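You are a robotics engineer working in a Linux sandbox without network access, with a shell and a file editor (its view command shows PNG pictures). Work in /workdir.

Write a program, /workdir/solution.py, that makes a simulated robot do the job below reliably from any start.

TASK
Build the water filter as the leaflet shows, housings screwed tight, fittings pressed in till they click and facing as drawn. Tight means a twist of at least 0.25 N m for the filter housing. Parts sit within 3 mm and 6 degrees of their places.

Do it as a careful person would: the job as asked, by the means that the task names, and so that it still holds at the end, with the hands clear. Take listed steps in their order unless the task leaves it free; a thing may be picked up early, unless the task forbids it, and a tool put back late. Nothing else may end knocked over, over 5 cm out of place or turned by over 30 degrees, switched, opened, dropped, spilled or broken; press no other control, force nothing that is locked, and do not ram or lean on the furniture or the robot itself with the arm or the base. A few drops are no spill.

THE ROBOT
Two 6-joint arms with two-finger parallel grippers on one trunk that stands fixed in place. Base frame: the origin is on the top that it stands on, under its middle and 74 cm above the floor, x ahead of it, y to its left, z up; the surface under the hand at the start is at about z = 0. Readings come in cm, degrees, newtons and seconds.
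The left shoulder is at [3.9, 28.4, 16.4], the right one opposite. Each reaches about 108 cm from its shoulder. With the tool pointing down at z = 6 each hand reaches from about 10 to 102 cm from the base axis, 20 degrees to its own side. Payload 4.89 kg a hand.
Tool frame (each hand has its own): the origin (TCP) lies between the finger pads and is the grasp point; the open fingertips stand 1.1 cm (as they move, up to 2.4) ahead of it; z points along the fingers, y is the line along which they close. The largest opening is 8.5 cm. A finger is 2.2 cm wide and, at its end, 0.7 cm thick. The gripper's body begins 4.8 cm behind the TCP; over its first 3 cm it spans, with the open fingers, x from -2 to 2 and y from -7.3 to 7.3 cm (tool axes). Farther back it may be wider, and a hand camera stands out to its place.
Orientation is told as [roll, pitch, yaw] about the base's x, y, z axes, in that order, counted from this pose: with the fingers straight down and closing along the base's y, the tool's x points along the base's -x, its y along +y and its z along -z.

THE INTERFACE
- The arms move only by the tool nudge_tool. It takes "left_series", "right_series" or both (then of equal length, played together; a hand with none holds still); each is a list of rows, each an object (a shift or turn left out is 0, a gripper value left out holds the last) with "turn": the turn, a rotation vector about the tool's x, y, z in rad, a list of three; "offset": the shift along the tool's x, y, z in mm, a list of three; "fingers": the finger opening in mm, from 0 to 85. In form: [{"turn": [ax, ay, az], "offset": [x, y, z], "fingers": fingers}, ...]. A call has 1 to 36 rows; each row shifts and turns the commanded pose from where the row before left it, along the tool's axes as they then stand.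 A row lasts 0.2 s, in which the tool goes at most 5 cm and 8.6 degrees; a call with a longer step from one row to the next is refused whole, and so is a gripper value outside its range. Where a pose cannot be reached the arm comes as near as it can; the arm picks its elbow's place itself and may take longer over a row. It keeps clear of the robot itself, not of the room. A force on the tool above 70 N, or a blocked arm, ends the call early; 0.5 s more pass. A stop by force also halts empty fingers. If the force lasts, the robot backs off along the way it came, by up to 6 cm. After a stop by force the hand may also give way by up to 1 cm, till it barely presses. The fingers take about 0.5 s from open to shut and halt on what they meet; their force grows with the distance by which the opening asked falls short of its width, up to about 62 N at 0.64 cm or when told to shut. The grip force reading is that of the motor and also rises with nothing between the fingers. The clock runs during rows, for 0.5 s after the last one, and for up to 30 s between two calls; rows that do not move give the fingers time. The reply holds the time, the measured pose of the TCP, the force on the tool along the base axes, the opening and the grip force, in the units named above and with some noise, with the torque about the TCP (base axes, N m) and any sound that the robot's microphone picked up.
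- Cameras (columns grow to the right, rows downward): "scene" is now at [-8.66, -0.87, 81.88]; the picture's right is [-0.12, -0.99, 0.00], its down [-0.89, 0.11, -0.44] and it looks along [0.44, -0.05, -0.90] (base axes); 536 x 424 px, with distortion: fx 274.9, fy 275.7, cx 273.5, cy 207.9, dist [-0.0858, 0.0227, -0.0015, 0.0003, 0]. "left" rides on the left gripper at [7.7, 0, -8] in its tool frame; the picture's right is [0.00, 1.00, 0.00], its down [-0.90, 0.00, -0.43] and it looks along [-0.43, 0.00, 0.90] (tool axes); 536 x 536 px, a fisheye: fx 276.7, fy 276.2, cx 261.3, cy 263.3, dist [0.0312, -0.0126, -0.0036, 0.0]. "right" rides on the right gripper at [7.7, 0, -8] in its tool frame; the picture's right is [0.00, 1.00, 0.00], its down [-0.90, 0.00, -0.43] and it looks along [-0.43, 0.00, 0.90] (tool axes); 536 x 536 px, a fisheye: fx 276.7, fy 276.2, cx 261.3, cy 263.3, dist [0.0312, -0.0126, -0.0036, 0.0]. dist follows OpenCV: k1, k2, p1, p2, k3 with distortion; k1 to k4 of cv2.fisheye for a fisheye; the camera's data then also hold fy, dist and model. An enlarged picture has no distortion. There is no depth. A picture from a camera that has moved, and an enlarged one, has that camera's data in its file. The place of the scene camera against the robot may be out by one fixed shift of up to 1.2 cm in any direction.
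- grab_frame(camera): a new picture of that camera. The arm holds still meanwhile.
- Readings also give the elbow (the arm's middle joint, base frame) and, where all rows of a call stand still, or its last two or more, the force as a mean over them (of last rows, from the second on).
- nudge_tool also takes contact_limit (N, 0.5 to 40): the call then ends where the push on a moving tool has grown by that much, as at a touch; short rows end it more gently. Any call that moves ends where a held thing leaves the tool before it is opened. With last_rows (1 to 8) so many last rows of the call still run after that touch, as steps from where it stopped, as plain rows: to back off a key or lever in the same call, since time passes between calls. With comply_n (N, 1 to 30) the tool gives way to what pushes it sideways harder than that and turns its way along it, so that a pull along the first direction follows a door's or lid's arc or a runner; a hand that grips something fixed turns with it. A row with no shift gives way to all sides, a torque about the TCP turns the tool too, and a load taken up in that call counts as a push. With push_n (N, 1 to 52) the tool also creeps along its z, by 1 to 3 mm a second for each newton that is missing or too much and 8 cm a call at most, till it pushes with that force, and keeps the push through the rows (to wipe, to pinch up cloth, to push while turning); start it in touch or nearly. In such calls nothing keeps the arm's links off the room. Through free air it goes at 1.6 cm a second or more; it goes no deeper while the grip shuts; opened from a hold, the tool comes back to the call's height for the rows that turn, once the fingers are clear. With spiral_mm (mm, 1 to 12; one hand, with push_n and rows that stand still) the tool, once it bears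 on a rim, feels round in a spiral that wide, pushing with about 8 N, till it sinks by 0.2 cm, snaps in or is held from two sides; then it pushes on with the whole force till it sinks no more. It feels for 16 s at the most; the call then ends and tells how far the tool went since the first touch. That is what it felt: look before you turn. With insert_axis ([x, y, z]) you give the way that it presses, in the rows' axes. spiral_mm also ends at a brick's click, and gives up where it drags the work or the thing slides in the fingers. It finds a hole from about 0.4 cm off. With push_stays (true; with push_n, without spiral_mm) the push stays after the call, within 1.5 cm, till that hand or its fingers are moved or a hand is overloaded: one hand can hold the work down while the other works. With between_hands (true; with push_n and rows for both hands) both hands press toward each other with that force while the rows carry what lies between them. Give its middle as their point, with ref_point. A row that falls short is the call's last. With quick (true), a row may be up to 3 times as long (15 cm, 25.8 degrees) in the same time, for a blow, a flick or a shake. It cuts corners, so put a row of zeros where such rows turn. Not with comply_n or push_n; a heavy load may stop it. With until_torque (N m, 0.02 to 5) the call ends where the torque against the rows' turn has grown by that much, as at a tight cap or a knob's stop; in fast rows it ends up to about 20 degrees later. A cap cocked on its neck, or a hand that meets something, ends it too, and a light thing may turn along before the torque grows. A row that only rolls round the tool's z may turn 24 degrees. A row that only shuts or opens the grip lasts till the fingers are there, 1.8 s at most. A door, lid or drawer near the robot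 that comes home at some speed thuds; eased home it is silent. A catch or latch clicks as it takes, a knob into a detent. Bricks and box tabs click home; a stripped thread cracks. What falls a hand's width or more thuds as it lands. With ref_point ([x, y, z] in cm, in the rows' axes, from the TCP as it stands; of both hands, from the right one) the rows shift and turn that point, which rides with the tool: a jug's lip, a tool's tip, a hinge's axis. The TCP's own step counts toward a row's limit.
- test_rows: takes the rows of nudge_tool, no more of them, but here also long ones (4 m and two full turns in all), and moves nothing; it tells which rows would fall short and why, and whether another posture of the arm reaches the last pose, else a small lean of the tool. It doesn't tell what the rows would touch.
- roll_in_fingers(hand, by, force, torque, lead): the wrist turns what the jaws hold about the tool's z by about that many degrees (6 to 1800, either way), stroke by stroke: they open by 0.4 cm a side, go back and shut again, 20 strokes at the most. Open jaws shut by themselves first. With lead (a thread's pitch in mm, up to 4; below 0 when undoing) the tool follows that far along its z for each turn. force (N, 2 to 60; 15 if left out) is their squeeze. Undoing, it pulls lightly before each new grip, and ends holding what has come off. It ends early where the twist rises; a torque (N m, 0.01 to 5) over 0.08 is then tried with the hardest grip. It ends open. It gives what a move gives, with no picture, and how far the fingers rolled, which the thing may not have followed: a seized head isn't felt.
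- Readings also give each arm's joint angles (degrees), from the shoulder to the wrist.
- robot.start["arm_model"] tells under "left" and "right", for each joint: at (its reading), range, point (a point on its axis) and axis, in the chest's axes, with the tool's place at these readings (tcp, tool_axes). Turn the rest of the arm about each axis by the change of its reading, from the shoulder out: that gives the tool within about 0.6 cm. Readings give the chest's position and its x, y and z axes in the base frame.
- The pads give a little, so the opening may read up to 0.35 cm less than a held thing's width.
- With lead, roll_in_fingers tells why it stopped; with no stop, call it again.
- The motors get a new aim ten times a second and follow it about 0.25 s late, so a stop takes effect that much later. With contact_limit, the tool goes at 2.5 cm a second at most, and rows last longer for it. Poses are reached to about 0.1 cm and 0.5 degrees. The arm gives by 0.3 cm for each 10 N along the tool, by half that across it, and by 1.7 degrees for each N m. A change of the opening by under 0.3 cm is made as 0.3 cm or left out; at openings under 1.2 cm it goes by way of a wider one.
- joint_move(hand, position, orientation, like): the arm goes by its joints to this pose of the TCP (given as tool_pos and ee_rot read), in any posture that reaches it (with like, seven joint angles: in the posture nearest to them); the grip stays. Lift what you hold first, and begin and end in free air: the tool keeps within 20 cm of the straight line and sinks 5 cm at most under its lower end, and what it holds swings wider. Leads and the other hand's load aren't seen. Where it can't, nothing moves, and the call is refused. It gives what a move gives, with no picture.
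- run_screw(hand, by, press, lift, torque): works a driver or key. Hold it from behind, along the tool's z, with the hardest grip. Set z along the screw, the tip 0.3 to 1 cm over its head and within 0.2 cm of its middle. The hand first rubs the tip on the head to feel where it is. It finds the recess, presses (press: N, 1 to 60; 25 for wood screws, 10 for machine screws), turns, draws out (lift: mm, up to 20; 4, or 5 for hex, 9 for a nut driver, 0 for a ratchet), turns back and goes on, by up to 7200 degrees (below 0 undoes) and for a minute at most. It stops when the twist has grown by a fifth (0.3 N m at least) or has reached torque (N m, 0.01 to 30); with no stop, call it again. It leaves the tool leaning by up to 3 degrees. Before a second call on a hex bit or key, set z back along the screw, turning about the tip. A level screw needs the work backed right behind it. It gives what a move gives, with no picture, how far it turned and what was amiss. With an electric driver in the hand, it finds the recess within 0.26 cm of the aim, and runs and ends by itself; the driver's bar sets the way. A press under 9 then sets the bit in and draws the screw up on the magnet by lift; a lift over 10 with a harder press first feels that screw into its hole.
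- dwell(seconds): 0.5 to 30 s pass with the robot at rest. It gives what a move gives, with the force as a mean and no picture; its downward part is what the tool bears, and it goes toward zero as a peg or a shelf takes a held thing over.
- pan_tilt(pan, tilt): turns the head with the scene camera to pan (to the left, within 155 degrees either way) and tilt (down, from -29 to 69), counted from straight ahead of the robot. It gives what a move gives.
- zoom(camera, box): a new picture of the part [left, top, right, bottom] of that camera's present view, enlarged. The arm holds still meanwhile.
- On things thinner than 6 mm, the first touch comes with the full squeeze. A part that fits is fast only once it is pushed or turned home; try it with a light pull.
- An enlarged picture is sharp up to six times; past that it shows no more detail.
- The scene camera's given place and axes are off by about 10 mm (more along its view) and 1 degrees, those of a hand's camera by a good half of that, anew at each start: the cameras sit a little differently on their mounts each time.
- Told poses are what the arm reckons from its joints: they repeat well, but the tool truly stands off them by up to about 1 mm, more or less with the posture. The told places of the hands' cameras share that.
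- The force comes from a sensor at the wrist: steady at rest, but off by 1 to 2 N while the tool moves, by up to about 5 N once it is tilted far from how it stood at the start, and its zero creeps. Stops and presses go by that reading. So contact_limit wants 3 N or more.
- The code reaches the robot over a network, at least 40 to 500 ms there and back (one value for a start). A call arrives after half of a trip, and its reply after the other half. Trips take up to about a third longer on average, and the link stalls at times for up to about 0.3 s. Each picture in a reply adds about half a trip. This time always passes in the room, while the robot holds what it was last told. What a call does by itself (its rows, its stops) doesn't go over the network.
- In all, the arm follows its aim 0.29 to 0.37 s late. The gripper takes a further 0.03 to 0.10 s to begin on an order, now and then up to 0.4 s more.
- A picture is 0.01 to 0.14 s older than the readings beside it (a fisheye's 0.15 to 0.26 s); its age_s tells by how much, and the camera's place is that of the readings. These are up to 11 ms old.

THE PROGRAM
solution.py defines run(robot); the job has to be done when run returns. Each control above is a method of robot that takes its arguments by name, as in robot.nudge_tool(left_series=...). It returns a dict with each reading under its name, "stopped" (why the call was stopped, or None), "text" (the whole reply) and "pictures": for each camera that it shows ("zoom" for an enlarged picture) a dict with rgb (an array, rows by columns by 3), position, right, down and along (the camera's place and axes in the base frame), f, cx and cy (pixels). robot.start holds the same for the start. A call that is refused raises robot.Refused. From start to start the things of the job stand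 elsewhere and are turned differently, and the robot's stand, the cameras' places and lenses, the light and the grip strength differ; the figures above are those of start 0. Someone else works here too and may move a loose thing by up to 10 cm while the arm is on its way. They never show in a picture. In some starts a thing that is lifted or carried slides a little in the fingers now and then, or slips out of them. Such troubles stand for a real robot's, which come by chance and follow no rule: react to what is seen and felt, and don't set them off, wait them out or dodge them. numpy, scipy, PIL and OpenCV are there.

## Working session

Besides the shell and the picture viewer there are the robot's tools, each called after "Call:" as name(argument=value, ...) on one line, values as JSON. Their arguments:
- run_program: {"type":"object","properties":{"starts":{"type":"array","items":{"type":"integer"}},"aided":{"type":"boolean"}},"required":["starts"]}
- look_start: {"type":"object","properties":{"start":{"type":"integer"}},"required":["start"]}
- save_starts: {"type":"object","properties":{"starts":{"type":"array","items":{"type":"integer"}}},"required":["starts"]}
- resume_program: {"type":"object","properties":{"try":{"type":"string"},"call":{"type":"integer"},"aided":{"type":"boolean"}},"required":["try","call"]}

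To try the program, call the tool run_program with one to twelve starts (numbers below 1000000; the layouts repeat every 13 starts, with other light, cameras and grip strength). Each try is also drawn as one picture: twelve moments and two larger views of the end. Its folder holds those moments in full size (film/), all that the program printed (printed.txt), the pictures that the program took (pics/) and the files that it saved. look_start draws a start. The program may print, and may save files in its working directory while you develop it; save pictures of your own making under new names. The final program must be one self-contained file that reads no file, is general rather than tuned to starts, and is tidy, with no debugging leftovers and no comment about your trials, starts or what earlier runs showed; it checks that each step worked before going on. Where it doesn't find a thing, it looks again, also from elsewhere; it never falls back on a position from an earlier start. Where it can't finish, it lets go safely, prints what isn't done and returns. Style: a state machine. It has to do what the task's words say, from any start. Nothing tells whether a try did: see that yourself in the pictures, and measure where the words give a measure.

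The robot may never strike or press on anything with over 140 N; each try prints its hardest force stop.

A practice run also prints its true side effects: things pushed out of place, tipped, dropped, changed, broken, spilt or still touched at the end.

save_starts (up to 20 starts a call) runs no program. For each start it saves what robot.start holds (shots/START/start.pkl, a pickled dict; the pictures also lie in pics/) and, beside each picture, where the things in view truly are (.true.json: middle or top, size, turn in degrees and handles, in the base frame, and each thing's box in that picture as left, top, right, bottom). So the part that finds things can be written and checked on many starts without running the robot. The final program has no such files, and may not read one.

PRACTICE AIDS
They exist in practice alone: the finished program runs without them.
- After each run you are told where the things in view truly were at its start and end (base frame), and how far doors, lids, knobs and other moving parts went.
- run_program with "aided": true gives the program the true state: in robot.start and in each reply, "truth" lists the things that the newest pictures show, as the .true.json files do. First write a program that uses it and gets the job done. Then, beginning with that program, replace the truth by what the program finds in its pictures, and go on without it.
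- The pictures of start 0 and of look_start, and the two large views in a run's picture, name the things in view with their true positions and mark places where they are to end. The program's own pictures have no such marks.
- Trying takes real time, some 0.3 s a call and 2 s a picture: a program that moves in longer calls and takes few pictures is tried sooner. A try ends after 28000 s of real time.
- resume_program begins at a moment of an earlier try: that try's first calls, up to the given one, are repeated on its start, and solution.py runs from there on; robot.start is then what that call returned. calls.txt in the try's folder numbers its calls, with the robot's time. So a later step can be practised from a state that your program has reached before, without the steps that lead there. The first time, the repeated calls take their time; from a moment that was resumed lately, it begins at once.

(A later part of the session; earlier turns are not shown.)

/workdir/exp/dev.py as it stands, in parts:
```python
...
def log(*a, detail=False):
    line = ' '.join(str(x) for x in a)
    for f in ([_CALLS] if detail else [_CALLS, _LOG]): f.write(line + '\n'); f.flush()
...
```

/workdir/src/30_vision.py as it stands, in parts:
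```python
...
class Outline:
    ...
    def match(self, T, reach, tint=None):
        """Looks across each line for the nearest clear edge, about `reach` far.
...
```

```bash
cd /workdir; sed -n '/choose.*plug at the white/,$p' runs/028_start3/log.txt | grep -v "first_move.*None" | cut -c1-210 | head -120
```

```text
[76] choose #380 t650 real1097 plug at the white dot
      first_move plug n2 1.10 left w1.58 gcost0.07 lean0 open3.2 -> plug at the white dot lean0 
[77] locate #380 t650 real1098 plug at the white dot
      detect ['plug'] any=(False,)
          plug 0.86 [37.07 26.81  1.3 ] t0.0 y-40 | true [37.0, 27.0, 2.4] t0 y-88.0 err [ 0.07 -0.19  0.05] (2.1s)
[78] pick #386 t660 real1109 plug at the white dot
      first_move plug n2 1.10 left w1.58 gcost0.07 lean0 open3.2 -> plug at the white dot lean0 
      fit in pick moved [-0.01  0.02 -0.  ] [ 0.  0. -0.] agree 0.89 vis 1.00 0.89 | true [37.0, 27.0, 2.4] t0 y-88.0 err [ 0.06 -0.17  0.05]
      measure_grip 0.53 d[-0.01  0.08  0.03] r[ 0.1  0.3 -0.3] w1.59 at [37.08 26.77  4.42] t0.2 y-145 | true [37.1, 26.9, 5.5] t2 y-89.0 err [-0.02 -0.13  0.07] 
[79] bring #396 t676 real1123 plug at the white dot
      first_move plug n2 1.00 left w1.58 gcost0.00 lean0 open1.6 -> plug at the white dot lean0 
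      measure_grip 0.65 d[-0.    0.08  0.05] r[ 0.1  0.3 -0.3] w1.59 at [32.46  2.54 13.17] t0.1 y-146 | true [32.5, 2.6, 14.3] t1 y-90.0 err [-0.04 -0.06  0.02] 
      follow_base True 0.73 [25.35 -2.25 -0.  ] t0.0 y-147 | true [25.4, -2.2] y-146.0 
[80] align #401 t684 real1134 plug at the white dot
      measure_grip 0.76 d[-0.04  0.1   0.08] r[ 0.1 -0.4 -0.3] w1.59 at [32.49  2.37 12.16] t0.7 y-146 | true [32.5, 2.5, 13.3] t1 y-90.0 err [ 0.   -0.12  0.01] 
      fit in align moved [ 0.13 -0.01  0.  ] [ 0.  0. -0.] agree 0.77 vis 0.74 
[81] insert #406 t691 real1140 plug at the white dot
      release at [32.64  2.38 10.91] t0.1 y-146 height 0.01 
[82] inspect #409 t697 real1147 plug at the white dot
      follow_base True 0.82 [25.37 -2.27 -0.  ] t0.0 y-146 | true [25.4, -2.2] y-146.0 
      seen 0.86 [32.58  2.43 10.98] t0.8 y-146 off [ 0.13 -0.    0.08] | true [32.6, 2.5, 12.1] t0 y-90.0 err [-0.03 -0.07  0.03]
[83] accept #413 t700 real1151 plug at the white dot
[84] choose #413 t700 real1151 plug at the black dot
      first_move plug n2 1.11 left w1.58 gcost0.07 lean5 open3.2 -> plug at the black dot lean0 
[85] locate #413 t700 real1151 plug at the black dot
      detect ['plug'] any=(False,)
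          plug 0.87 [40.46 32.66  1.1 ] t0.0 y-0 | true [40.4, 32.8, 2.2] t0 y16.0 err [ 0.06 -0.14  0.05] (2.1s)
[86] pick #419 t708 real1161 plug at the black dot
      first_move plug n2 1.11 left w1.58 gcost0.07 lean0 open3.2 -> plug at the black dot lean0 
      fit in pick moved [ 0.03  0.06 -0.  ] [-0. -0.  0.] agree 0.88 vis 1.00 0.88 | true [40.4, 32.8, 2.2] t0 y16.0 err [ 0.09 -0.08  0.05]
      measure_grip 0.55 d[-0.1   0.04  0.07] r[ 0.3 -0.8 -0.2] w1.59 at [40.52 32.69  4.23] t0.9 y-45 | true [40.4, 32.8, 5.3] t0 y16.0 err [ 0.11 -0.1   0.08] 
[87] bring #428 t724 real1174 plug at the black dot
      first_move plug n2 1.00 left w1.58 gcost0.00 lean0 open1.6 -> plug at the black dot lean1 
      measure_grip 0.83 d[-0.15  0.05  0.14] r[ 0.3 -1.7 -0.2] w1.59 at [25.58 -2.28 14.64] t0.8 y-42 | true [25.4, -2.2, 15.8] t1 y19.0 err [ 0.17 -0.07 -0.01] 
      follow_base True 0.81 [25.41 -2.24 -0.  ] t0.0 y-146 | true [25.4, -2.2] y-146.0 
[88] align #433 t731 real1183 plug at the black dot
      measure_grip 0.74 d[-0.18  0.04  0.2 ] r[ 0.3 -2.  -0.2] w1.59 at [25.45 -2.28 12.03] t0.3 y-41 | true [25.3, -2.2, 13.3] t2 y20.0 err [ 0.15 -0.08 -0.12] 
      fit in align moved [0.06 0.05 0.  ] [-0.  0. -0.] agree 0.82 vis 0.73 
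[89] insert #437 t737 real1188 plug at the black dot
      release at [25.52 -2.31 10.98] t0.5 y-41 height 0.08 
[90] inspect #440 t742 real1195 plug at the black dot
      follow_base True 0.86 [25.41 -2.25 -0.  ] t0.0 y-146 | true [25.4, -2.2] y-146.0 
      seen 0.68 [25.41 -2.25 11.18] t0.8 y-146 off [0.01 0.   0.28] | true [25.4, -2.2, 12.2] t2 y20.0 err [ 0.02 -0.03  0.13]
[91] pick #444 t746 real1200 plug at the black dot
      first_move plug n2 1.08 right w1.58 gcost0.07 lean1 open3.2 -> plug at the black dot lean0 
      fit in pick moved [-0.09 -0.01 -0.  ] [ 0. -0. -0.] agree 0.75 vis 1.00 0.75 | true [25.4, -2.2, 12.2] t2 y20.0 err [-0.08 -0.05  0.13]
      measure_grip 0.73 d[ 0.41  0.   -0.47] r[ 0.2 -0.2  0. ] w1.59 at [24.9  -2.26 14.89] t1.2 y4 | true [25.4, -2.2, 15.5] t1 y20.0 err [-0.51 -0.04  0.54] 
[92] bring #456 t767 real1218 plug at the black dot
      first_move plug n17 3.46 right w1.58 gcost0.00 lean1 open1.6 -> table lean41 
      measure_grip 0.52 d[-0.51 -0.02  0.34] r[  0.2 -12.1   0.1] w1.55 at [41.01 -9.61  1.78] t52.7 y-120 | true [41.5, -8.7, 2.8] t64 y-77.0 err [-0.03 -0.12 -0.32] 
[93] align #460 t778 real1232 plug at the black dot
[94] insert #463 t782 real1237 plug at the black dot
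      release at [41.64 -8.62  0.26] t41.0 y-120 height -0.10 
[95] choose #466 t788 real1240 plug at the black dot
      first_move plug n2 1.51 right w1.58 gcost0.19 lean26 open3.2 -> plug at the black dot lean15 
      first_move plug n2 1.09 left w1.58 gcost0.07 lean7 open3.2 -> plug at the black dot lean0 
[96] locate #466 t788 real1241 plug at the black dot
      detect ['plug'] any=(False,)
          plug 0.87 [37.39 20.6   1.12] t7.9 y0 | true [37.3, 20.9, 2.2] t9 y178.0 err [ 0.07 -0.15  0.06] (2.1s)
[97] pick #474 t799 real1255 plug at the black dot
      first_move plug n2 1.12 left w1.58 gcost0.07 lean8 open3.2 -> plug at the black dot lean0 
      fit in pick moved [0.01 0.07 0.  ] [-0.  0. -0.] agree 0.87 vis 1.00 0.87 | true [37.3, 20.9, 2.2] t9 y178.0 err [ 0.08 -0.07  0.06]
      measure_grip 0.62 d[-0.02  0.02 -0.03] r[ 0.2 -0.1 -0. ] w1.59 at [37.43 20.7   4.35] t8.1 y-39 | true [37.3, 20.9, 5.4] t10 y179.0 err [ 0.12 -0.04  0.09] 
[98] bring #484 t815 real1267 plug at the black dot
      first_move plug n2 1.01 left w1.58 gcost0.00 lean8 open1.6 -> plug at the black dot lean0 
      measure_grip 0.86 d[-0.07  0.03  0.05] r[ 0.2 -1.1 -0. ] w1.55 at [25.42 -2.34 14.58] t1.2 y-41 | true [25.3, -2.3, 15.8] t1 y-173.0 err [ 0.11 -0.03 -0.07] 
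      follow_base True 0.81 [25.41 -2.25 -0.  ] t0.0 y-146 | true [25.4, -2.2] y-146.0 
[99] align #489 t822 real1275 plug at the black dot
      measure_grip 0.88 d[-0.13  0.03  0.12] r[ 0.3 -2.  -0. ] w1.55 at [25.52 -2.3  12.04] t0.9 y-41 | true [25.3, -2.2, 13.3] t1 y-173.0 err [ 0.2  -0.09 -0.11] 
      fit in align moved [-0.03  0.09 -0.  ] [ 0.  0. -0.] agree 0.41 vis 0.73 
[100] insert #493 t828 real1280 plug at the black dot
      release at [25.42 -2.16 10.49] t0.1 y-41 height -0.41 
[101] inspect #496 t833 real1284 plug at the black dot
      follow_base True 0.87 [25.42 -2.26 -0.  ] t0.0 y-146 | true [25.4, -2.2] y-146.0 
      seen 0.06 [25.5  -2.05 10.82] t1.2 y-146 off [ 0.08  0.21 -0.07] | true [25.3, -2.1, 5.8] t0 y-166.0 err [0.2  0.03 6.17]
[102] locate #500 t837 real1289 plug at the black dot
      detect ['plug'] any=(False,) 
      detect ['plug'] any=(True,) 
[103] seek #508 t848 real1301 plug at the black dot
      detect ['plug'] any=(False,)
          plug 0.57 [41.39 -8.89  0.04] t18.6 y1 | true [41.7, -8.6, 1.3] t17 y-98.0 err [-0.01 -0.08 -0.17] (2.4s)
      detect [] any=(True,) 
[104] seek #517 t863 real1316 plug at the black dot
[105] choose #517 t863 real1316 plug at the black dot
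      first_move plug n85 2.63 right w1.58 gcost0.30 lean27 open3.2 -> plug at the black dot lean15 (3.6s)
[106] locate #517 t863 real1322 plug at the black dot
      detect ['plug'] any=(False,) (2.8s)
      detect ['plug'] any=(True,) (2.0s)
[107] seek #526 t882 real1340 plug at the black dot
      detect ['plug'] any=(False,) (2.4s)
      detect ['plug'] any=(True,) 
[108] seek #535 t896 real1357 plug at the black dot
      detect ['plug'] any=(False,) (2.6s)
      detect ['plug'] any=(True,) 
[109] seek #544 t911 real1373 plug at the black dot
      detect ['plug'] any=(False,) (2.3s)
      detect ['plug'] any=(True,) 
[110] seek #553 t930 real1391 plug at the black dot
      detect ['plug'] any=(False,) (2.4s)
      detect ['plug'] any=(True,)
          plug 0.51 [41.44 -8.51  0.74] t18.6 y180 | true [41.7, -8.6, 1.3] t17 y-98.0 err [0.1  0.01 0.53] 
[111] seek #562 t948 real1409 plug at the black dot
[112] choose #562 t948 real1409 plug at the black dot
      first_move plug n139 3.40 right w2.98 gcost0.30 lean18 open4.6 -> holder lean0 (6.0s)
      first_move plug n31 1.90 right w1.58 gcost0.19 lean19 open3.2 -> plug at the black dot lean0 (2.9s)
[113] locate #562 t948 real1419 plug at the black dot
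      detect ['plug'] any=(False,) (2.9s)
      detect ['plug'] any=(True,) (2.1s)
[114] seek #571 t973 real1441 plug at the black dot
      detect ['plug'] any=(False,) (2.4s)
      detect ['plug'] any=(True,) 
[115] seek #580 t989 real1459 plug at the black dot
      detect ['plug'] any=(False,) (2.8s)
      detect ['plug'] any=(True,) 
[116] seek #589 t1005 real1476 plug at the black dot
[117] seek #597 t1017 real1485 plug at the black dot
      detect ['plug'] any=(False,) (3.4s)
      detect ['plug'] any=(True,) (2.3s)
[118] seek #606 t1027 real1501 plug at the black dot
      detect ['plug'] any=(False,) (2.2s)
```

```bash
cd /workdir && cat > sm.sh <<'E'
#!/bin/bash
# compact summary of a run folder: state sequence per seat, troubles
for d in "$@"; do echo "== $d"; python3 - $d <<'P'
import sys,re
seat=None; line=''; A={'choose':'c','locate':'l','pick':'P','bring':'b','align':'a','insert':'I','hook':'H','inspect':'i','press':'R','screw':'S','accept':'.','recover':'!','seek':'s','survey':'V','overview':'O','finish':'F'}
out=[]
for l in open(sys.argv[1]+'/log.txt'):
    m=re.match(r'\[(\d+)\] (\w+) #(\d+) t(\d+) real(\d+) ?(.*)',l)
    if m:
        if m[6]!=seat: seat=m[6]; out.append(' %s[%s]:'%(''.join(w[:3] for w in seat.split()[:1])+(seat.split()[-2][0] if 'dot' in seat else ''),m[1]))
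        out.append(A.get(m[2],'<'+m[2]+'>')); k=m[1]
    elif 'TROUBLE' in l: out.append('{%s %s}'%(k,l.split('TROUBLE')[1].strip()[:70]))
    elif 'GONE' in l: out.append('{%s GONE}'%k)
    elif 'heard' in l and 'snap' not in l: out.append('{%s}'%l.strip())
    elif l.startswith('END') or 'Error' in l: out.append(' '+l.strip())
print(''.join(out))
P
done
E
chmod +x sm.sh; ./sm.sh runs/028_start*
```

```text
== runs/028_start0
 gasw[0]:OVsssclPbaHiRi. gasb[15]:clPbaHiRi. gasg[25]:clPbaHiRi. whiw[35]:clPbaIi. blab[43]:clPbaIi. greg[51]:clPbaIi. pluw[59]:clPbaIi. plub[67]:clPbaIi. plug[75]:clPbaIi. houw[83]:clPbaIiS. houb[92]:clPbaIiS. houg[101]:clPbaIiS. gau[110]:clPb{113 there is no clear way to carry the part}!baIclPbaI. elb[125]:clPbaIclP{133 the part is no longer where it was}!clss{138 GONE}ssclPbaIclPbaI. kno[154]:clPbaI. col[161]:clP END todo 2 troubles 2 t1770 real2706
== runs/028_start2
 gasw[0]:OVsclPbaHiRiRi. gasb[15]:clPbaHiRiRiRiRiRiRiRiRiRi. gasg[41]:clPbaHiRiRiRiRiRi. whiw[59]:clPbaIi. blab[67]:clPbaIi. greg[75]:clPbaIi. pluw[83]:clPbaIi. plub[91]:clPbaIiPbaIi. plug[104]:clPbaIi. houw[112]:clPbaIiS. houb[121]:clPbaIiS. houg[130]:clPbaIiS. gau[139]:clPb{142 there is no clear way to carry the part}!b{144 there is no clear way to carry the part}!clPbaIclPbaI. elb[159]:clPbaI. kno[166]:clPbaIiPbaIiPbaIiPbaIiPbaIiPbaI END todo 3 troubles 2 t1790 real2752
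== runs/028_start3
 gasw[0]:OVsclPbaHiRi. gasb[13]:clPbaHiRi. gasg[23]:clPb{heard thud #163}{26 the move ended early: stopped in row 9 (left hand): the held thing lef}!ssclP{32 the part has slipped out}!ssclPbaHiRiRi. whiw[48]:clPbaIi. blab[56]:clPbaIi. greg[64]:clP{66 there is no clear way}!clPbaIi. pluw[76]:clPbaIi. plub[84]:clPbaIiPbaIclPbaIilssclsssssclsssssssssssssssclP{131 the hand met something on its way to the part}!clPbaIilsssssssssssssssclP{158 there is no way to take the part}!clP{162 there is no way to take the part}!clP{166 there is no way to take the part} END todo 10 troubles 7 t1590 real2111
== runs/028_start4
 gasw[0]:OVsclPbaHiRi. gasb[13]:clPbaHiRi. gasg[23]:clPbaHiRi. whiw[33]:clPbaIi. blab[41]:clPbaIi. greg[49]:clPbaIi. pluw[57]:clPbaIi. plub[65]:clPbaIi. plug[73]:clP{75 the part is no longer where it was}!clssclP{83 there is no way to take the part}!clP{87 there is no way to take the part}!clP{91 there is no way to take the part}!clP{95 there is no way to take the part}!clP{99 there is no way to take the part}!clP{103 there is no way to take the part} END todo 9 troubles 7 t770 real1176
```

```bash
cd /workdir && wc -l src/* && cat src/70_builder.py
```

```text
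    13 src/00_head.py
   249 src/10_geometry.py
    55 src/20_parts.py
   352 src/30_vision.py
   175 src/35_finding.py
   274 src/40_arm.py
   197 src/50_motion.py
   262 src/60_plan.py
   495 src/70_builder.py
  2072 total
# ---------------------------------------------------------------------------- the state machine

PATIENCE = 16
HOVER, HOOK_TILT = 0.45, 5
PRESS_GRASP = Grasp(pose(Z * (0.5 + fingertip(4.8)), DOWN), 4.8)
SCREW_HEIGHT, FREE_TURNING, TIGHT = 13.3, 900, 0.45
LANDMARKS = {  # shape, paint, a rough pose, how far off it may stand, its yaws, tolerance, width of the picture
    'base': (BASE, 'any', flat_pose(32, 0, 0), (19, 25), range(0, 180, 4), 0.5, 66),
    'left': (BOARD, 'wood', flat_pose(38, 30, 0), (17, 20), range(-44, 46, 4), 0.6, 66),
    'right': (BOARD, 'wood', flat_pose(38, -30, 0), (17, 20), range(-44, 46, 4), 0.6, 66),
    'leaflet': (LEAFLET, 'any', pose((60, 0, 0), turn(Y, 30)), (17, 38), range(-30, 31, 3), 0.75, 90)}


class Builder:
    """Builds the filter. Each state is a method that does one step and returns the next state."""

    def __init__(self, robot):
        self.link, self.world = Link(robot), World()
        self.hands = left, right = [Hand(self.link, side, self.world) for side in ('left', 'right')]
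        left.other, right.other = right, left
        self.hand, self.todo, self.attempts = left, assembly(), 0
        self.thing, self.move, self.frame = None, None, None
        self.places, self.second_chance = [], False

    def run(self):
        state = self.overview
        while state:
            try:
                state = state()
            except Trouble as trouble:
                print(f'{self.seat.name}: {trouble}')
                state = self.recover

    # ---- helpers

    @property
    def seat(self):
        return self.todo[0]

    def count_attempt(self):
        """Counts one more attempt at the present seat, and tells whether that is one too many."""
        self.attempts += 1
        return self.attempts > PATIENCE

    def use(self, hand):
        hand.other.park()
        self.hand = hand
        return hand

    def use_nearest(self, point):
        return self.use(self.hands[int(point[1] < 0)])

    def seek_near(self, *points):
        """Starts a search that begins at the points and goes on over the whole table."""
        known = [T[:3, 3] + 3 * X for T in (*self.world.boards.values(), self.world.base)]
        everywhere = known + list(grid((22, -54), (48, 54), 26))
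        if points:
            everywhere.sort(key=lambda place: np.linalg.norm(place - points[0]))
        self.places = [point * (1, 1, 0) for point in points] + everywhere
        return self.seek

    def lose(self, *things):
        self.world.things = [thing for thing in self.world.things if thing not in things]
        self.thing = None
        return self.seek_near(*(thing.centre for thing in things))

    def review(self, views):
        """The loose things that should show in the views, but don't."""
        gone = []
        for thing in self.world.loose():
            others = self.world.bodies(thing)
            in_view = [view for view in views if agreement(*thing.body, [view], others)[1] > 0.65
                       and view.inside(view.project(carry(thing.T, thing.kind.shape.core()))).all()]
            if thing is not self.thing and len(in_view) > 1:
                seen = thing.kind.refine(thing.T, in_view, others)
                if seen.score > thing.score:
                    thing.T, thing.score = seen.T, seen.score
                elif seen.score < min(FOUND - 0.08, thing.score - 0.2):
                    gone.append(thing)
        return gone

    def follow_base(self, views):
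        """Takes the base's pose from the views. Tells whether it is still about where it was."""
        others = [thing.body for thing in self.world.things]
        T = fit(BASE, self.world.base, views, [0.5, 0.25, 0.12, 0.06], (0.8, 0.8, 0, 0, 0, 3), others)
        found = agreement(BASE, T, views, others, reach=0.08)[0] > 0.45
        if found:
            self.world.move_base(T)
        return found

    def find_base(self):
        """Finds the base anew after it has been moved."""
        views = self.hand.look(self.world.base[:3, 3], 46, 56, 2)
        self.world.move_base(spot(BASE, self.world.base, views, 13, range(-45, 46, 3), 0.4, count=8)[1])
        if not self.follow_base(views):
            raise Trouble('the base is not in sight')

    def measure_grip(self, view):
        """Finds how the load sits in the fingers. It may have slid or turned between the pads."""
        hand, kind = self.hand, self.thing.kind
        if not hand.has_load():
            raise Trouble('the part has slipped out')
        skew = np.degrees(0.05 / kind.shape.size) + 3 * (self.move.grasp not in Grasp.all_of(kind))

        def reading(grip):
            T = fit(kind.shape, hand.T @ grip, [view], [0.15, 0.08, 0.05, 0.03], (0.2, 0.08, 0.3, skew, 5, skew),
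                    tint=kind.tint, axes=hand.T[:3, :3])
            return kind.likeness(T, [view], ()), inverse(hand.T) @ T

        score, grip = reading(hand.grip)
        if score < 0.7:
            slid = max((reading(shifted(pivoted(hand.grip, turn(Y, a), 1.5 * Z), (x, 0, z))) for a, x, z in
                        itertools.product((-12, 0, 12), (-0.5, 0, 0.5), (-0.4, 0.2, 0.8))), key=lambda pair: pair[0])
            score, grip = slid if slid[0] > score + 0.08 else (score, grip)
        if score > 0.35:
            hand.grip, self.thing.T = grip, hand.T @ grip

    def check_grip(self):
        self.measure_grip(self.hand.picture(carry(self.hand.T @ self.hand.grip, self.thing.kind.shape.centre),
                                            2.2 * self.thing.kind.shape.size + 2))

    def tool_at(self, height):
        """The tool's pose that holds the load at that height over its target."""
        return raised(self.frame @ self.move.target, height) @ inverse(self.hand.grip)

    def height(self):
        """How high the load is over its target."""
        return (self.hand.T @ self.hand.grip - self.frame @ self.move.target)[2, 3]

    def release(self):
        self.thing.T = self.hand.T @ self.hand.grip
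        self.thing.seat = self.seat if self.move.seat is self.seat else None
        self.hand.let_go(LET_GO, self.move.grasp.approach)

    def set_down(self):
        """Lowers the load onto a roomy place of the table, just as it is held, and lets it go."""
        hand = self.hand
        for place in roomy_places(self.world, hand.held):
            if hand.travel(shifted(hand.T, (place - carry(hand.T @ hand.grip, hand.held.kind.shape.centre)) * (1, 1, 0))):
                break
        hand.feel(raised(hand.aim, -hand.aim[2, 3]), 5)
        hand.held.T = hand.T @ hand.grip
        hand.let_go(LET_GO, 5)

    # ---- states: getting to know the table

    def overview(self):
        """Finds the base, the boards and the leaflet roughly, with the scene camera."""
        if self.attempts:
            self.link.call('pan_tilt', pan=(0, 12, -12)[self.attempts % 3], tilt=(55, 64)[self.attempts % 2])
        picture = self.link.call('grab_frame', camera='scene')['pictures']['scene']
        camera, robot, found = Camera('scene', picture), self.hands[0].pieces() + self.hands[1].pieces(), {}
        for name, (shape, paint, rough, span, yaws, tolerance, width) in LANDMARKS.items():
            part = camera.box_around(told_pose(picture), carry(rough, shape.centre), width)
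            view = View(camera, self.link.call('zoom', camera='scene', box=part)['pictures']['zoom'], robot)
            score, found[name] = spot(shape, rough, [view], np.array(span), yaws, tolerance, paint, 6)
            if score < 0.25:
                raise Trouble(f'the scene camera does not show the {name} {"board" if shape is BOARD else "clearly"}')
        self.world.base, self.world.leaflet, self.world.boards = found.pop('base'), found.pop('leaflet'), found
        return self.survey

    def survey(self):
        """Calibrates the hands' cameras on the base, and finds the parts."""
        world, zones = self.world, []
        world.set_room(UNSEEN)
        rough_base, rough_boards = world.base, dict(world.boards)
        for hand in self.hands:
            hand.fingers(5)
            hand.park()
        for hand in self.hands:
            middle = world.base[:3, 3] + 3 * Z
            views = self.use(hand).look(middle, 42, 40, 3, rolling=0.15)
            pads = hand.picture(carry(hand.T, 0.5 * Z), 10)
            pads.robot_pieces = []
            world.base, quality = calibrate(hand.camera, world.base, views, pads, pad_marks(hand.width), hand.T)
            if quality < 0.6:
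                raise Trouble(f'the {hand.side} camera could not be calibrated')
            board = pose(rough_boards[hand.side][:3, 3])
            zones += [(views, middle, 18), (hand.look(board[:3, 3] + (3, 0, 2), 46, 44, 3), board[:3, 3] + 3 * X, 21)]
            quality, world.boards[hand.side] = spot(BOARDS[hand.side], board, zones[-1][0], 12, range(-30, 31, 3), 0.45, count=8)
            if quality < 0.45:
                raise Trouble(f'the {hand.side} board does not show clearly')
        world.leaflet = shifted(world.leaflet, world.base[:3, 3] - rough_base[:3, 3])
        world.set_room()
        world.things = detect(world.missing(), world, [zones[0], zones[1], zones[3]])
        return self.seek_near()

    def seek(self):
        """Looks at one place after another for the parts whose place is not known."""
        world = self.world
        if not world.missing() or not self.places:
            return self.choose
        place = self.places.pop(0)
        try:
            views = self.use_nearest(place).look(place + 2 * Z, 44, 44, 3)
        except Trouble:
            return self.seek
        gone = self.review(views)
        world.things = [thing for thing in world.things if thing not in gone]
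        for any_way in (False, True):
            world.things += detect(world.missing(), world, [(views, place, 20)], any_way)
        return self.seek

    # ---- states: fetching a part

    def choose(self):
        """Picks the part that is easiest to bring to the next seat."""
        if not self.todo or self.count_attempt():
            return self.finish
        things, dearest = self.world.loose(self.seat.kind), np.inf
        if not things:
            return self.seek_near()
        self.thing = things[0]
        for thing in things if len(things) > 1 else ():
            move = Planner(self.hands, thing, self.seat).first_move(dearest)
            if move:
                self.thing, dearest = thing, move.cost
        return self.locate

    def locate(self):
        """Looks closely at the chosen part and at its neighbours."""
        thing, size = self.thing, self.thing.kind.shape.size
        views = self.use_nearest(thing.centre).look(thing.centre, max(25, 3.5 * size), 2 * size + 12, 2 + (tilt(thing.T) > 15),
                                                    subject=(*thing.body, self.world.bodies(thing)))
        found = []
        for any_way in (False, True):
            if not any(seen.score > FOUND + 0.15 for seen in found):
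                found += detect({thing.kind: 1}, self.world, [(views, thing.centre, 2)], any_way, thing)
        if not found:
            return self.lose(thing)
        seen = max(found, key=lambda seen: seen.score)
        thing.T, thing.score = seen.T, seen.score
        gone = self.review(views)
        return self.lose(*gone) if gone else self.pick

    def pick(self):
        """Takes the part and lifts it."""
        thing, kind = self.thing, self.thing.kind
        move = self.move = (Planner(self.hands, thing, self.seat).first_move(9)
                            or Planner(self.hands, thing, self.seat, askew_grasps(self.world, thing)).first_move())
        if not move:
            raise Trouble('there is no way to take the part')
        hand, grasp, others = self.use(move.hand), move.grasp, self.world.bodies(thing)
        thing.failed.append(move.source @ grasp.G)
        hand.fingers(move.opening)
        hand.go(backed(move.source @ grasp.G, grasp.approach))
        view = hand.picture(thing.centre, 2.2 * kind.shape.size + 3)
        source = fit(kind.shape, move.source, [view], [0.25, 0.12, 0.06, 0.03], (0.3, 0.3, 0.02, 0.5, 0.5, 2), others, kind.tint)
        if kind.likeness(source, [view], others) < 0.4 - 0.1 * (len(thing.failed) - 1):
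            raise Trouble('the part is no longer where it was')
        hand.settle(backed(source @ grasp.G, grasp.approach))
        if hand.feel(source @ grasp.G, 6) > 0.25:
            raise Trouble('the hand met something on its way to the part')
        hand.settle(source @ grasp.G)
        hand.grip = inverse(hand.T) @ source
        hand.fingers(grasp.width - (0.55 if kind.shape is CARTRIDGE else 0.75))
        if not -0.35 < hand.width - grasp.width < 0.35:
            raise Trouble('the fingers did not shut on the part as planned')
        hand.held, hand.held_width, hand.grip = thing, hand.width, shifted(hand.grip, -Y * (hand.grip - inverse(grasp.G))[1, 3])
        hand.straight(raised(hand.aim, LIFT), 1.0, rest=1)
        self.check_grip()
        thing.failed, self.second_chance = [], True
        return self.bring

    def bring(self):
        """Carries the part to above its seat, or to above a place where it can be taken in a better way."""
        hand, thing, grasp, world = self.hand, self.thing, self.move.grasp, self.world
        as_held = Grasp(inverse(hand.grip), grasp.width, 0, grasp.approach)
        move = Planner(self.hands, thing, self.seat, in_hand=(hand, as_held)).first_move()
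        if move:
            self.move.seat, self.move.target = move.seat, move.target
        seat, self.frame = self.move.seat, self.move.seat.frame(world)
        heights = [seat.shaft + 1.5]
        if seat is self.seat:
            top = max([BOSS_TOP] + [carry(other.T, other.kind.shape.skin()[:, :3])[:, 2].max() for other in world.things if other.seat])
            heights = np.linspace(max(top + 1.5 - seat.T[2, 3], heights[0]), heights[0], 3)
        if not any(hand.travel(self.tool_at(height), 12) for height in np.unique(heights)[::-1]):
            raise Trouble('there is no clear way to carry the part')
        self.check_grip()
        if seat is self.seat and not self.follow_base([hand.picture((self.frame @ seat.T)[:3, 3] * (1, 1, 0) + 4 * Z, 30)]):
            self.find_base()
            return self.finish if self.count_attempt() else self.bring
        return self.align

    # ---- states: putting a part in

    def align(self):
        """Brings the part just over the mouth of its seat, going by pictures that show both."""
        hand, seat, world = self.hand, self.move.seat, self.world
        self.frame = seat.frame(world)
        hand.settle(self.tool_at(max(self.height(), seat.shaft + HOVER)))
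        if hand.feel(self.tool_at(seat.mouth + HOVER), 6) > 0.3:
            raise Trouble('the part met something on its way down')
        mouth = (self.frame @ self.move.target)[:3, 3] + Z * seat.mouth
        below = [thing for thing in world.things if thing.seat and seat.fit == 'push' and np.linalg.norm(thing.centre - mouth) < 5]
        shape, T = below[0].body if below else (BASE if seat is self.seat else BOARDS.get(seat.support), self.frame)
        for _ in range(3 if shape else 0):
            view = hand.picture(mouth + Z, 15 if self.thing.kind.shape.size > 4 else 12)
            self.measure_grip(view)
            others = [thing.body for thing in world.things if thing not in below]
            seen = fit(shape, T, [view], [0.15, 0.08, 0.05, 0.03], (0.3, 0.3, 0.02 if below else 0.15, 0.3, 0.3, 1), others)
            self.frame, T = seen @ inverse(T) @ self.frame, seen
            off = np.linalg.norm((self.tool_at(seat.mouth + HOVER) - hand.T)[:3, 3])
            hand.settle(self.tool_at(seat.mouth + HOVER), hand.grip[:3, 3])
            if off < 0.2:
                break
        return self.hook if seat.fit == 'hook' else self.insert

    def hook(self):
        """Hooks a gasket's far side over its boss, and draws the near side after it."""
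        hand = self.hand
        centre = (self.frame @ self.move.target)[:3, 3]
        far = unit((centre - hand.T[:3, 3]) * (1, 1, 0))

        def tilted(height, shift):
            return shifted(pivoted(self.tool_at(height), turn(np.cross(Z, far), HOOK_TILT), centre + Z * height), shift * far)

        hand.settle(tilted(self.seat.mouth + HOVER, 0.1), hand.grip[:3, 3])
        hand.feel(tilted(self.seat.mouth - 0.7, 0.1), 4, 0.1)
        hand.straight(tilted(self.height() + 0.05, -0.08), rest=2)
        self.release()
        return self.inspect

    def insert(self):
        """Lowers the part into its seat, and pushes it home where the seat asks for that."""
        hand, seat, clicks = self.hand, self.move.seat, self.link.clicks
        hand.feel(self.tool_at(seat.landing - (0.4 if seat.mouth else 1.0)), 20 if seat.fit == 'push' else 5, 0.2)
        if seat.mouth and seat.fit != 'screw' and self.height() > seat.mouth - 0.3 and hand.has_load():
            hand.play([hand.aim] * 2, push_n=20 if seat.fit in ('push', 'click') else 9, spiral_mm=4,
                      insert_axis=(-hand.T[2, :3]).tolist())
        for force in (25, 40) if seat.fit in ('push', 'click') else ():
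            if self.link.clicks == clicks and self.height() < seat.mouth - 0.3 and (seat.fit == 'click' or self.height() > 0.1):
                hand.feel(raised(hand.aim, -2.5), force, 0.2)
        if not hand.has_load():
            raise Trouble('the part has slipped out')
        self.release()
        if seat is not self.seat:
            return self.choose
        if seat.fit == 'click' and self.link.clicks > clicks:
            return self.accept
        return self.inspect

    def inspect(self):
        """Looks at how the part sits in its seat, and decides what it still needs."""
        hand, thing, seat, kind = self.hand, self.thing, self.seat, self.thing.kind
        if self.count_attempt():
            return self.finish
        home, width = self.world.base @ seat.T, 2 * kind.shape.size + 12
        middle = carry(home, kind.shape.centre)
        views = hand.look(middle, max(25, 3.5 * kind.shape.size), width, 2, [hand.picture(middle, width)],
                          (kind.shape, home, self.world.bodies(thing)))
        if not self.follow_base(views):
            self.find_base()
            return self.inspect
        home, others = self.world.base @ seat.T, self.world.bodies(thing)
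        found = [fit(kind.shape, raised(home, height), views, [0.25, 0.12, 0.06, 0.04], (0.4, 0.4, 0.4, 8, 8, 6), others, kind.tint)
                 for height in np.linspace(0, seat.mouth, 4)]
        thing.score, thing.T = max(((kind.likeness(T, views, others), T) for T in found), key=lambda pair: pair[0])
        offset = thing.T[:3, 3] - home[:3, 3]
        centred = thing.score > FOUND - 0.1 and np.linalg.norm(offset[:2]) < 0.35
        if centred and seat.fit == 'screw':
            return self.screw
        if centred and seat.fit != 'click' and offset[2] < 0.2 and tilt(thing.T) < 5:
            return self.accept
        if centred and seat.fit == 'hook':
            return self.press
        thing.seat = None
        return self.pick if thing.score > FOUND + 0.1 else self.locate

    def press(self):
        """Pushes a gasket down its boss with two fingertips, one of them on its highest side."""
        slope = self.thing.T[:2, 2]
        stances = np.array(sorted(self.world.base @ self.seat.T @ SPINS, key=lambda T: -abs(T[:2, 1] @ slope)))
        for count, hand in itertools.product((6, len(stances)), (self.hand, self.hand.other)):
            best = station(hand, self.thing, stances[:count], PRESS_GRASP, 0, 0)[1]
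            if best is not None:
                break
        else:
            raise Trouble('there is no way to press the gasket')
        self.use(hand).fingers(PRESS_GRASP.width)
        hand.go(raised(stances[best] @ PRESS_GRASP.G, 2.5))
        view = hand.picture(stances[best][:3, 3] + Z, 12)
        base = fit(BASE, self.world.base, [view], [0.15, 0.08, 0.05, 0.03], (0.3, 0.3, 0.1, 0.3, 0.3, 1), [self.thing.body])
        down = base @ inverse(self.world.base) @ stances[best] @ PRESS_GRASP.G
        hand.settle(raised(down, 2.2))
        hand.feel(raised(down, -1.2), 35)
        hand.straight(raised(down, 4), rest=1)
        return self.inspect

    def wrench(self):
        """The hand that can turn the housing furthest in one stroke, with the stroke's first and last wrist angle."""
        offers, top = [], pose(np.r_[self.thing.centre[:2], SCREW_HEIGHT], DOWN)
        bodies = self.world.bodies(self.thing) + self.world.room
        for hand in (self.hand, self.hand.other):
            def is_free(angle):
                T = hand.rolled(top, angle)
                return T is not None and hand.can_take([T, raised(T, 4)]) and crowding([T], 7.0, bodies)[0] < 1
            runs = [list(run) for free, run in itertools.groupby(np.arange(-165, 166, 15) * hand.roll_sense, is_free) if free]
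            offers += [(len(run), hand, run[0], run[-1]) for run in runs if len(run) > 5]
        if not offers:
            raise Trouble('no hand can turn the housing')
        return max(offers, key=lambda offer: offer[0])[1:]

    def screw(self):
        """Turns the housing down, stroke by stroke, until it is tight."""
        hand, first, last = self.wrench()
        thing, top = self.thing, pose(np.r_[self.thing.centre[:2], SCREW_HEIGHT], DOWN)
        self.use(hand).fingers(7.0)
        hand.go(raised(hand.rolled(top, first), 4))
        view = hand.picture(thing.centre + 2 * Z, 17)
        thing.T = fit(HOUSING, thing.T, [view], [0.2, 0.1, 0.05], (0.2, 0.2, 0.05, 0.5, 0.5, 0), self.world.bodies(thing))
        top = pose(np.r_[carry(thing.T, 8 * Z)[:2], SCREW_HEIGHT], DOWN)
        hand.settle(raised(hand.rolled(top, first), 4))
        if hand.feel(hand.rolled(top, first), 8) > 0.3:
            raise Trouble('the hand met something on its way to the housing')
        stroke, seated = abs(last - first), False
        for _ in range(int(2 + 2000 / stroke)):
            hand.fingers(4.6)
            if not 4.95 < hand.width < 5.7:
                raise Trouble('the fingers did not shut on the housing')
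            if seated and self.tighten():
                hand.aim = hand.T
                hand.let_go(1.2, 5)
                return self.accept
            if not seated:
                quick = np.clip(FREE_TURNING - thing.turned, 0, stroke)
                seated = any(hand.spin(degrees, step, push_n=push, until_torque=0.15)
                             for degrees, step, push in ((quick, 22, 6), (stroke - quick, 3.5, 12)) if degrees > 1)
            else:
                seated = False
            thing.turned += abs(hand.q[5] - first)
            hand.fingers(6.5)
            hand.aim = hand.T
            hand.straight(hand.rolled(top, hand.q[5]))
            hand.spin((first - hand.q[5]) * hand.roll_sense, 23)
        raise Trouble('the housing does not get tight')

    def tighten(self):
        """Turns on in small steps. Tells whether the twist has become tight; it is left standing then."""
        for _ in range(12):
            self.hand.play([self.hand.aim @ flat_pose(0, 0, 2.5)] * 3, push_n=15)
            if self.hand.reading('wrist_torque')[2] > TIGHT:
                return True
        return False

    def accept(self):
        """Notes that the part is home."""
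        self.thing.seat, self.thing.T = self.seat, self.world.base @ self.seat.T
        self.todo.pop(0)
        self.thing, self.attempts = None, 0
        return self.choose

    # ---- states: when something went wrong, and the end

    def recover(self):
        """Frees the hand, and goes on from what is still known."""
        hand, thing = self.hand, self.thing
        if self.count_attempt():
            return self.finish
        if not self.world.things:
            return self.overview
        hand.play([hand.aim] * 3)
        hand.aim = hand.T
        if hand.has_load():
            hand.feel(raised(hand.aim, LIFT), 15)
            if self.second_chance:
                self.second_chance = False
                self.check_grip()
                return self.bring
            self.set_down()
            return self.choose
        slipped = hand.held
        if slipped:
            thing.T = hand.T @ hand.grip
            if np.linalg.norm((self.world.base @ self.seat.T - thing.T)[:2, 3]) < 1:
                thing.seat = self.seat
        hand.let_go(LET_GO, 4)
        if thing and thing.seat:
            return self.inspect
        return self.lose(thing) if slipped else self.choose

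    def finish(self):
        """Leaves the hands empty and clear, and tells what is not done."""
        for hand in (self.hand, self.hand.other) if self.world.room else ():
            with contextlib.suppress(Trouble):
                if hand.has_load():
                    self.set_down()
                hand.held = None
                hand.park()
        print('Not done: ' + ', '.join(seat.name for seat in self.todo) if self.todo else 'The filter is built.')
        return None


def run(robot):
    Builder(robot).run()
```

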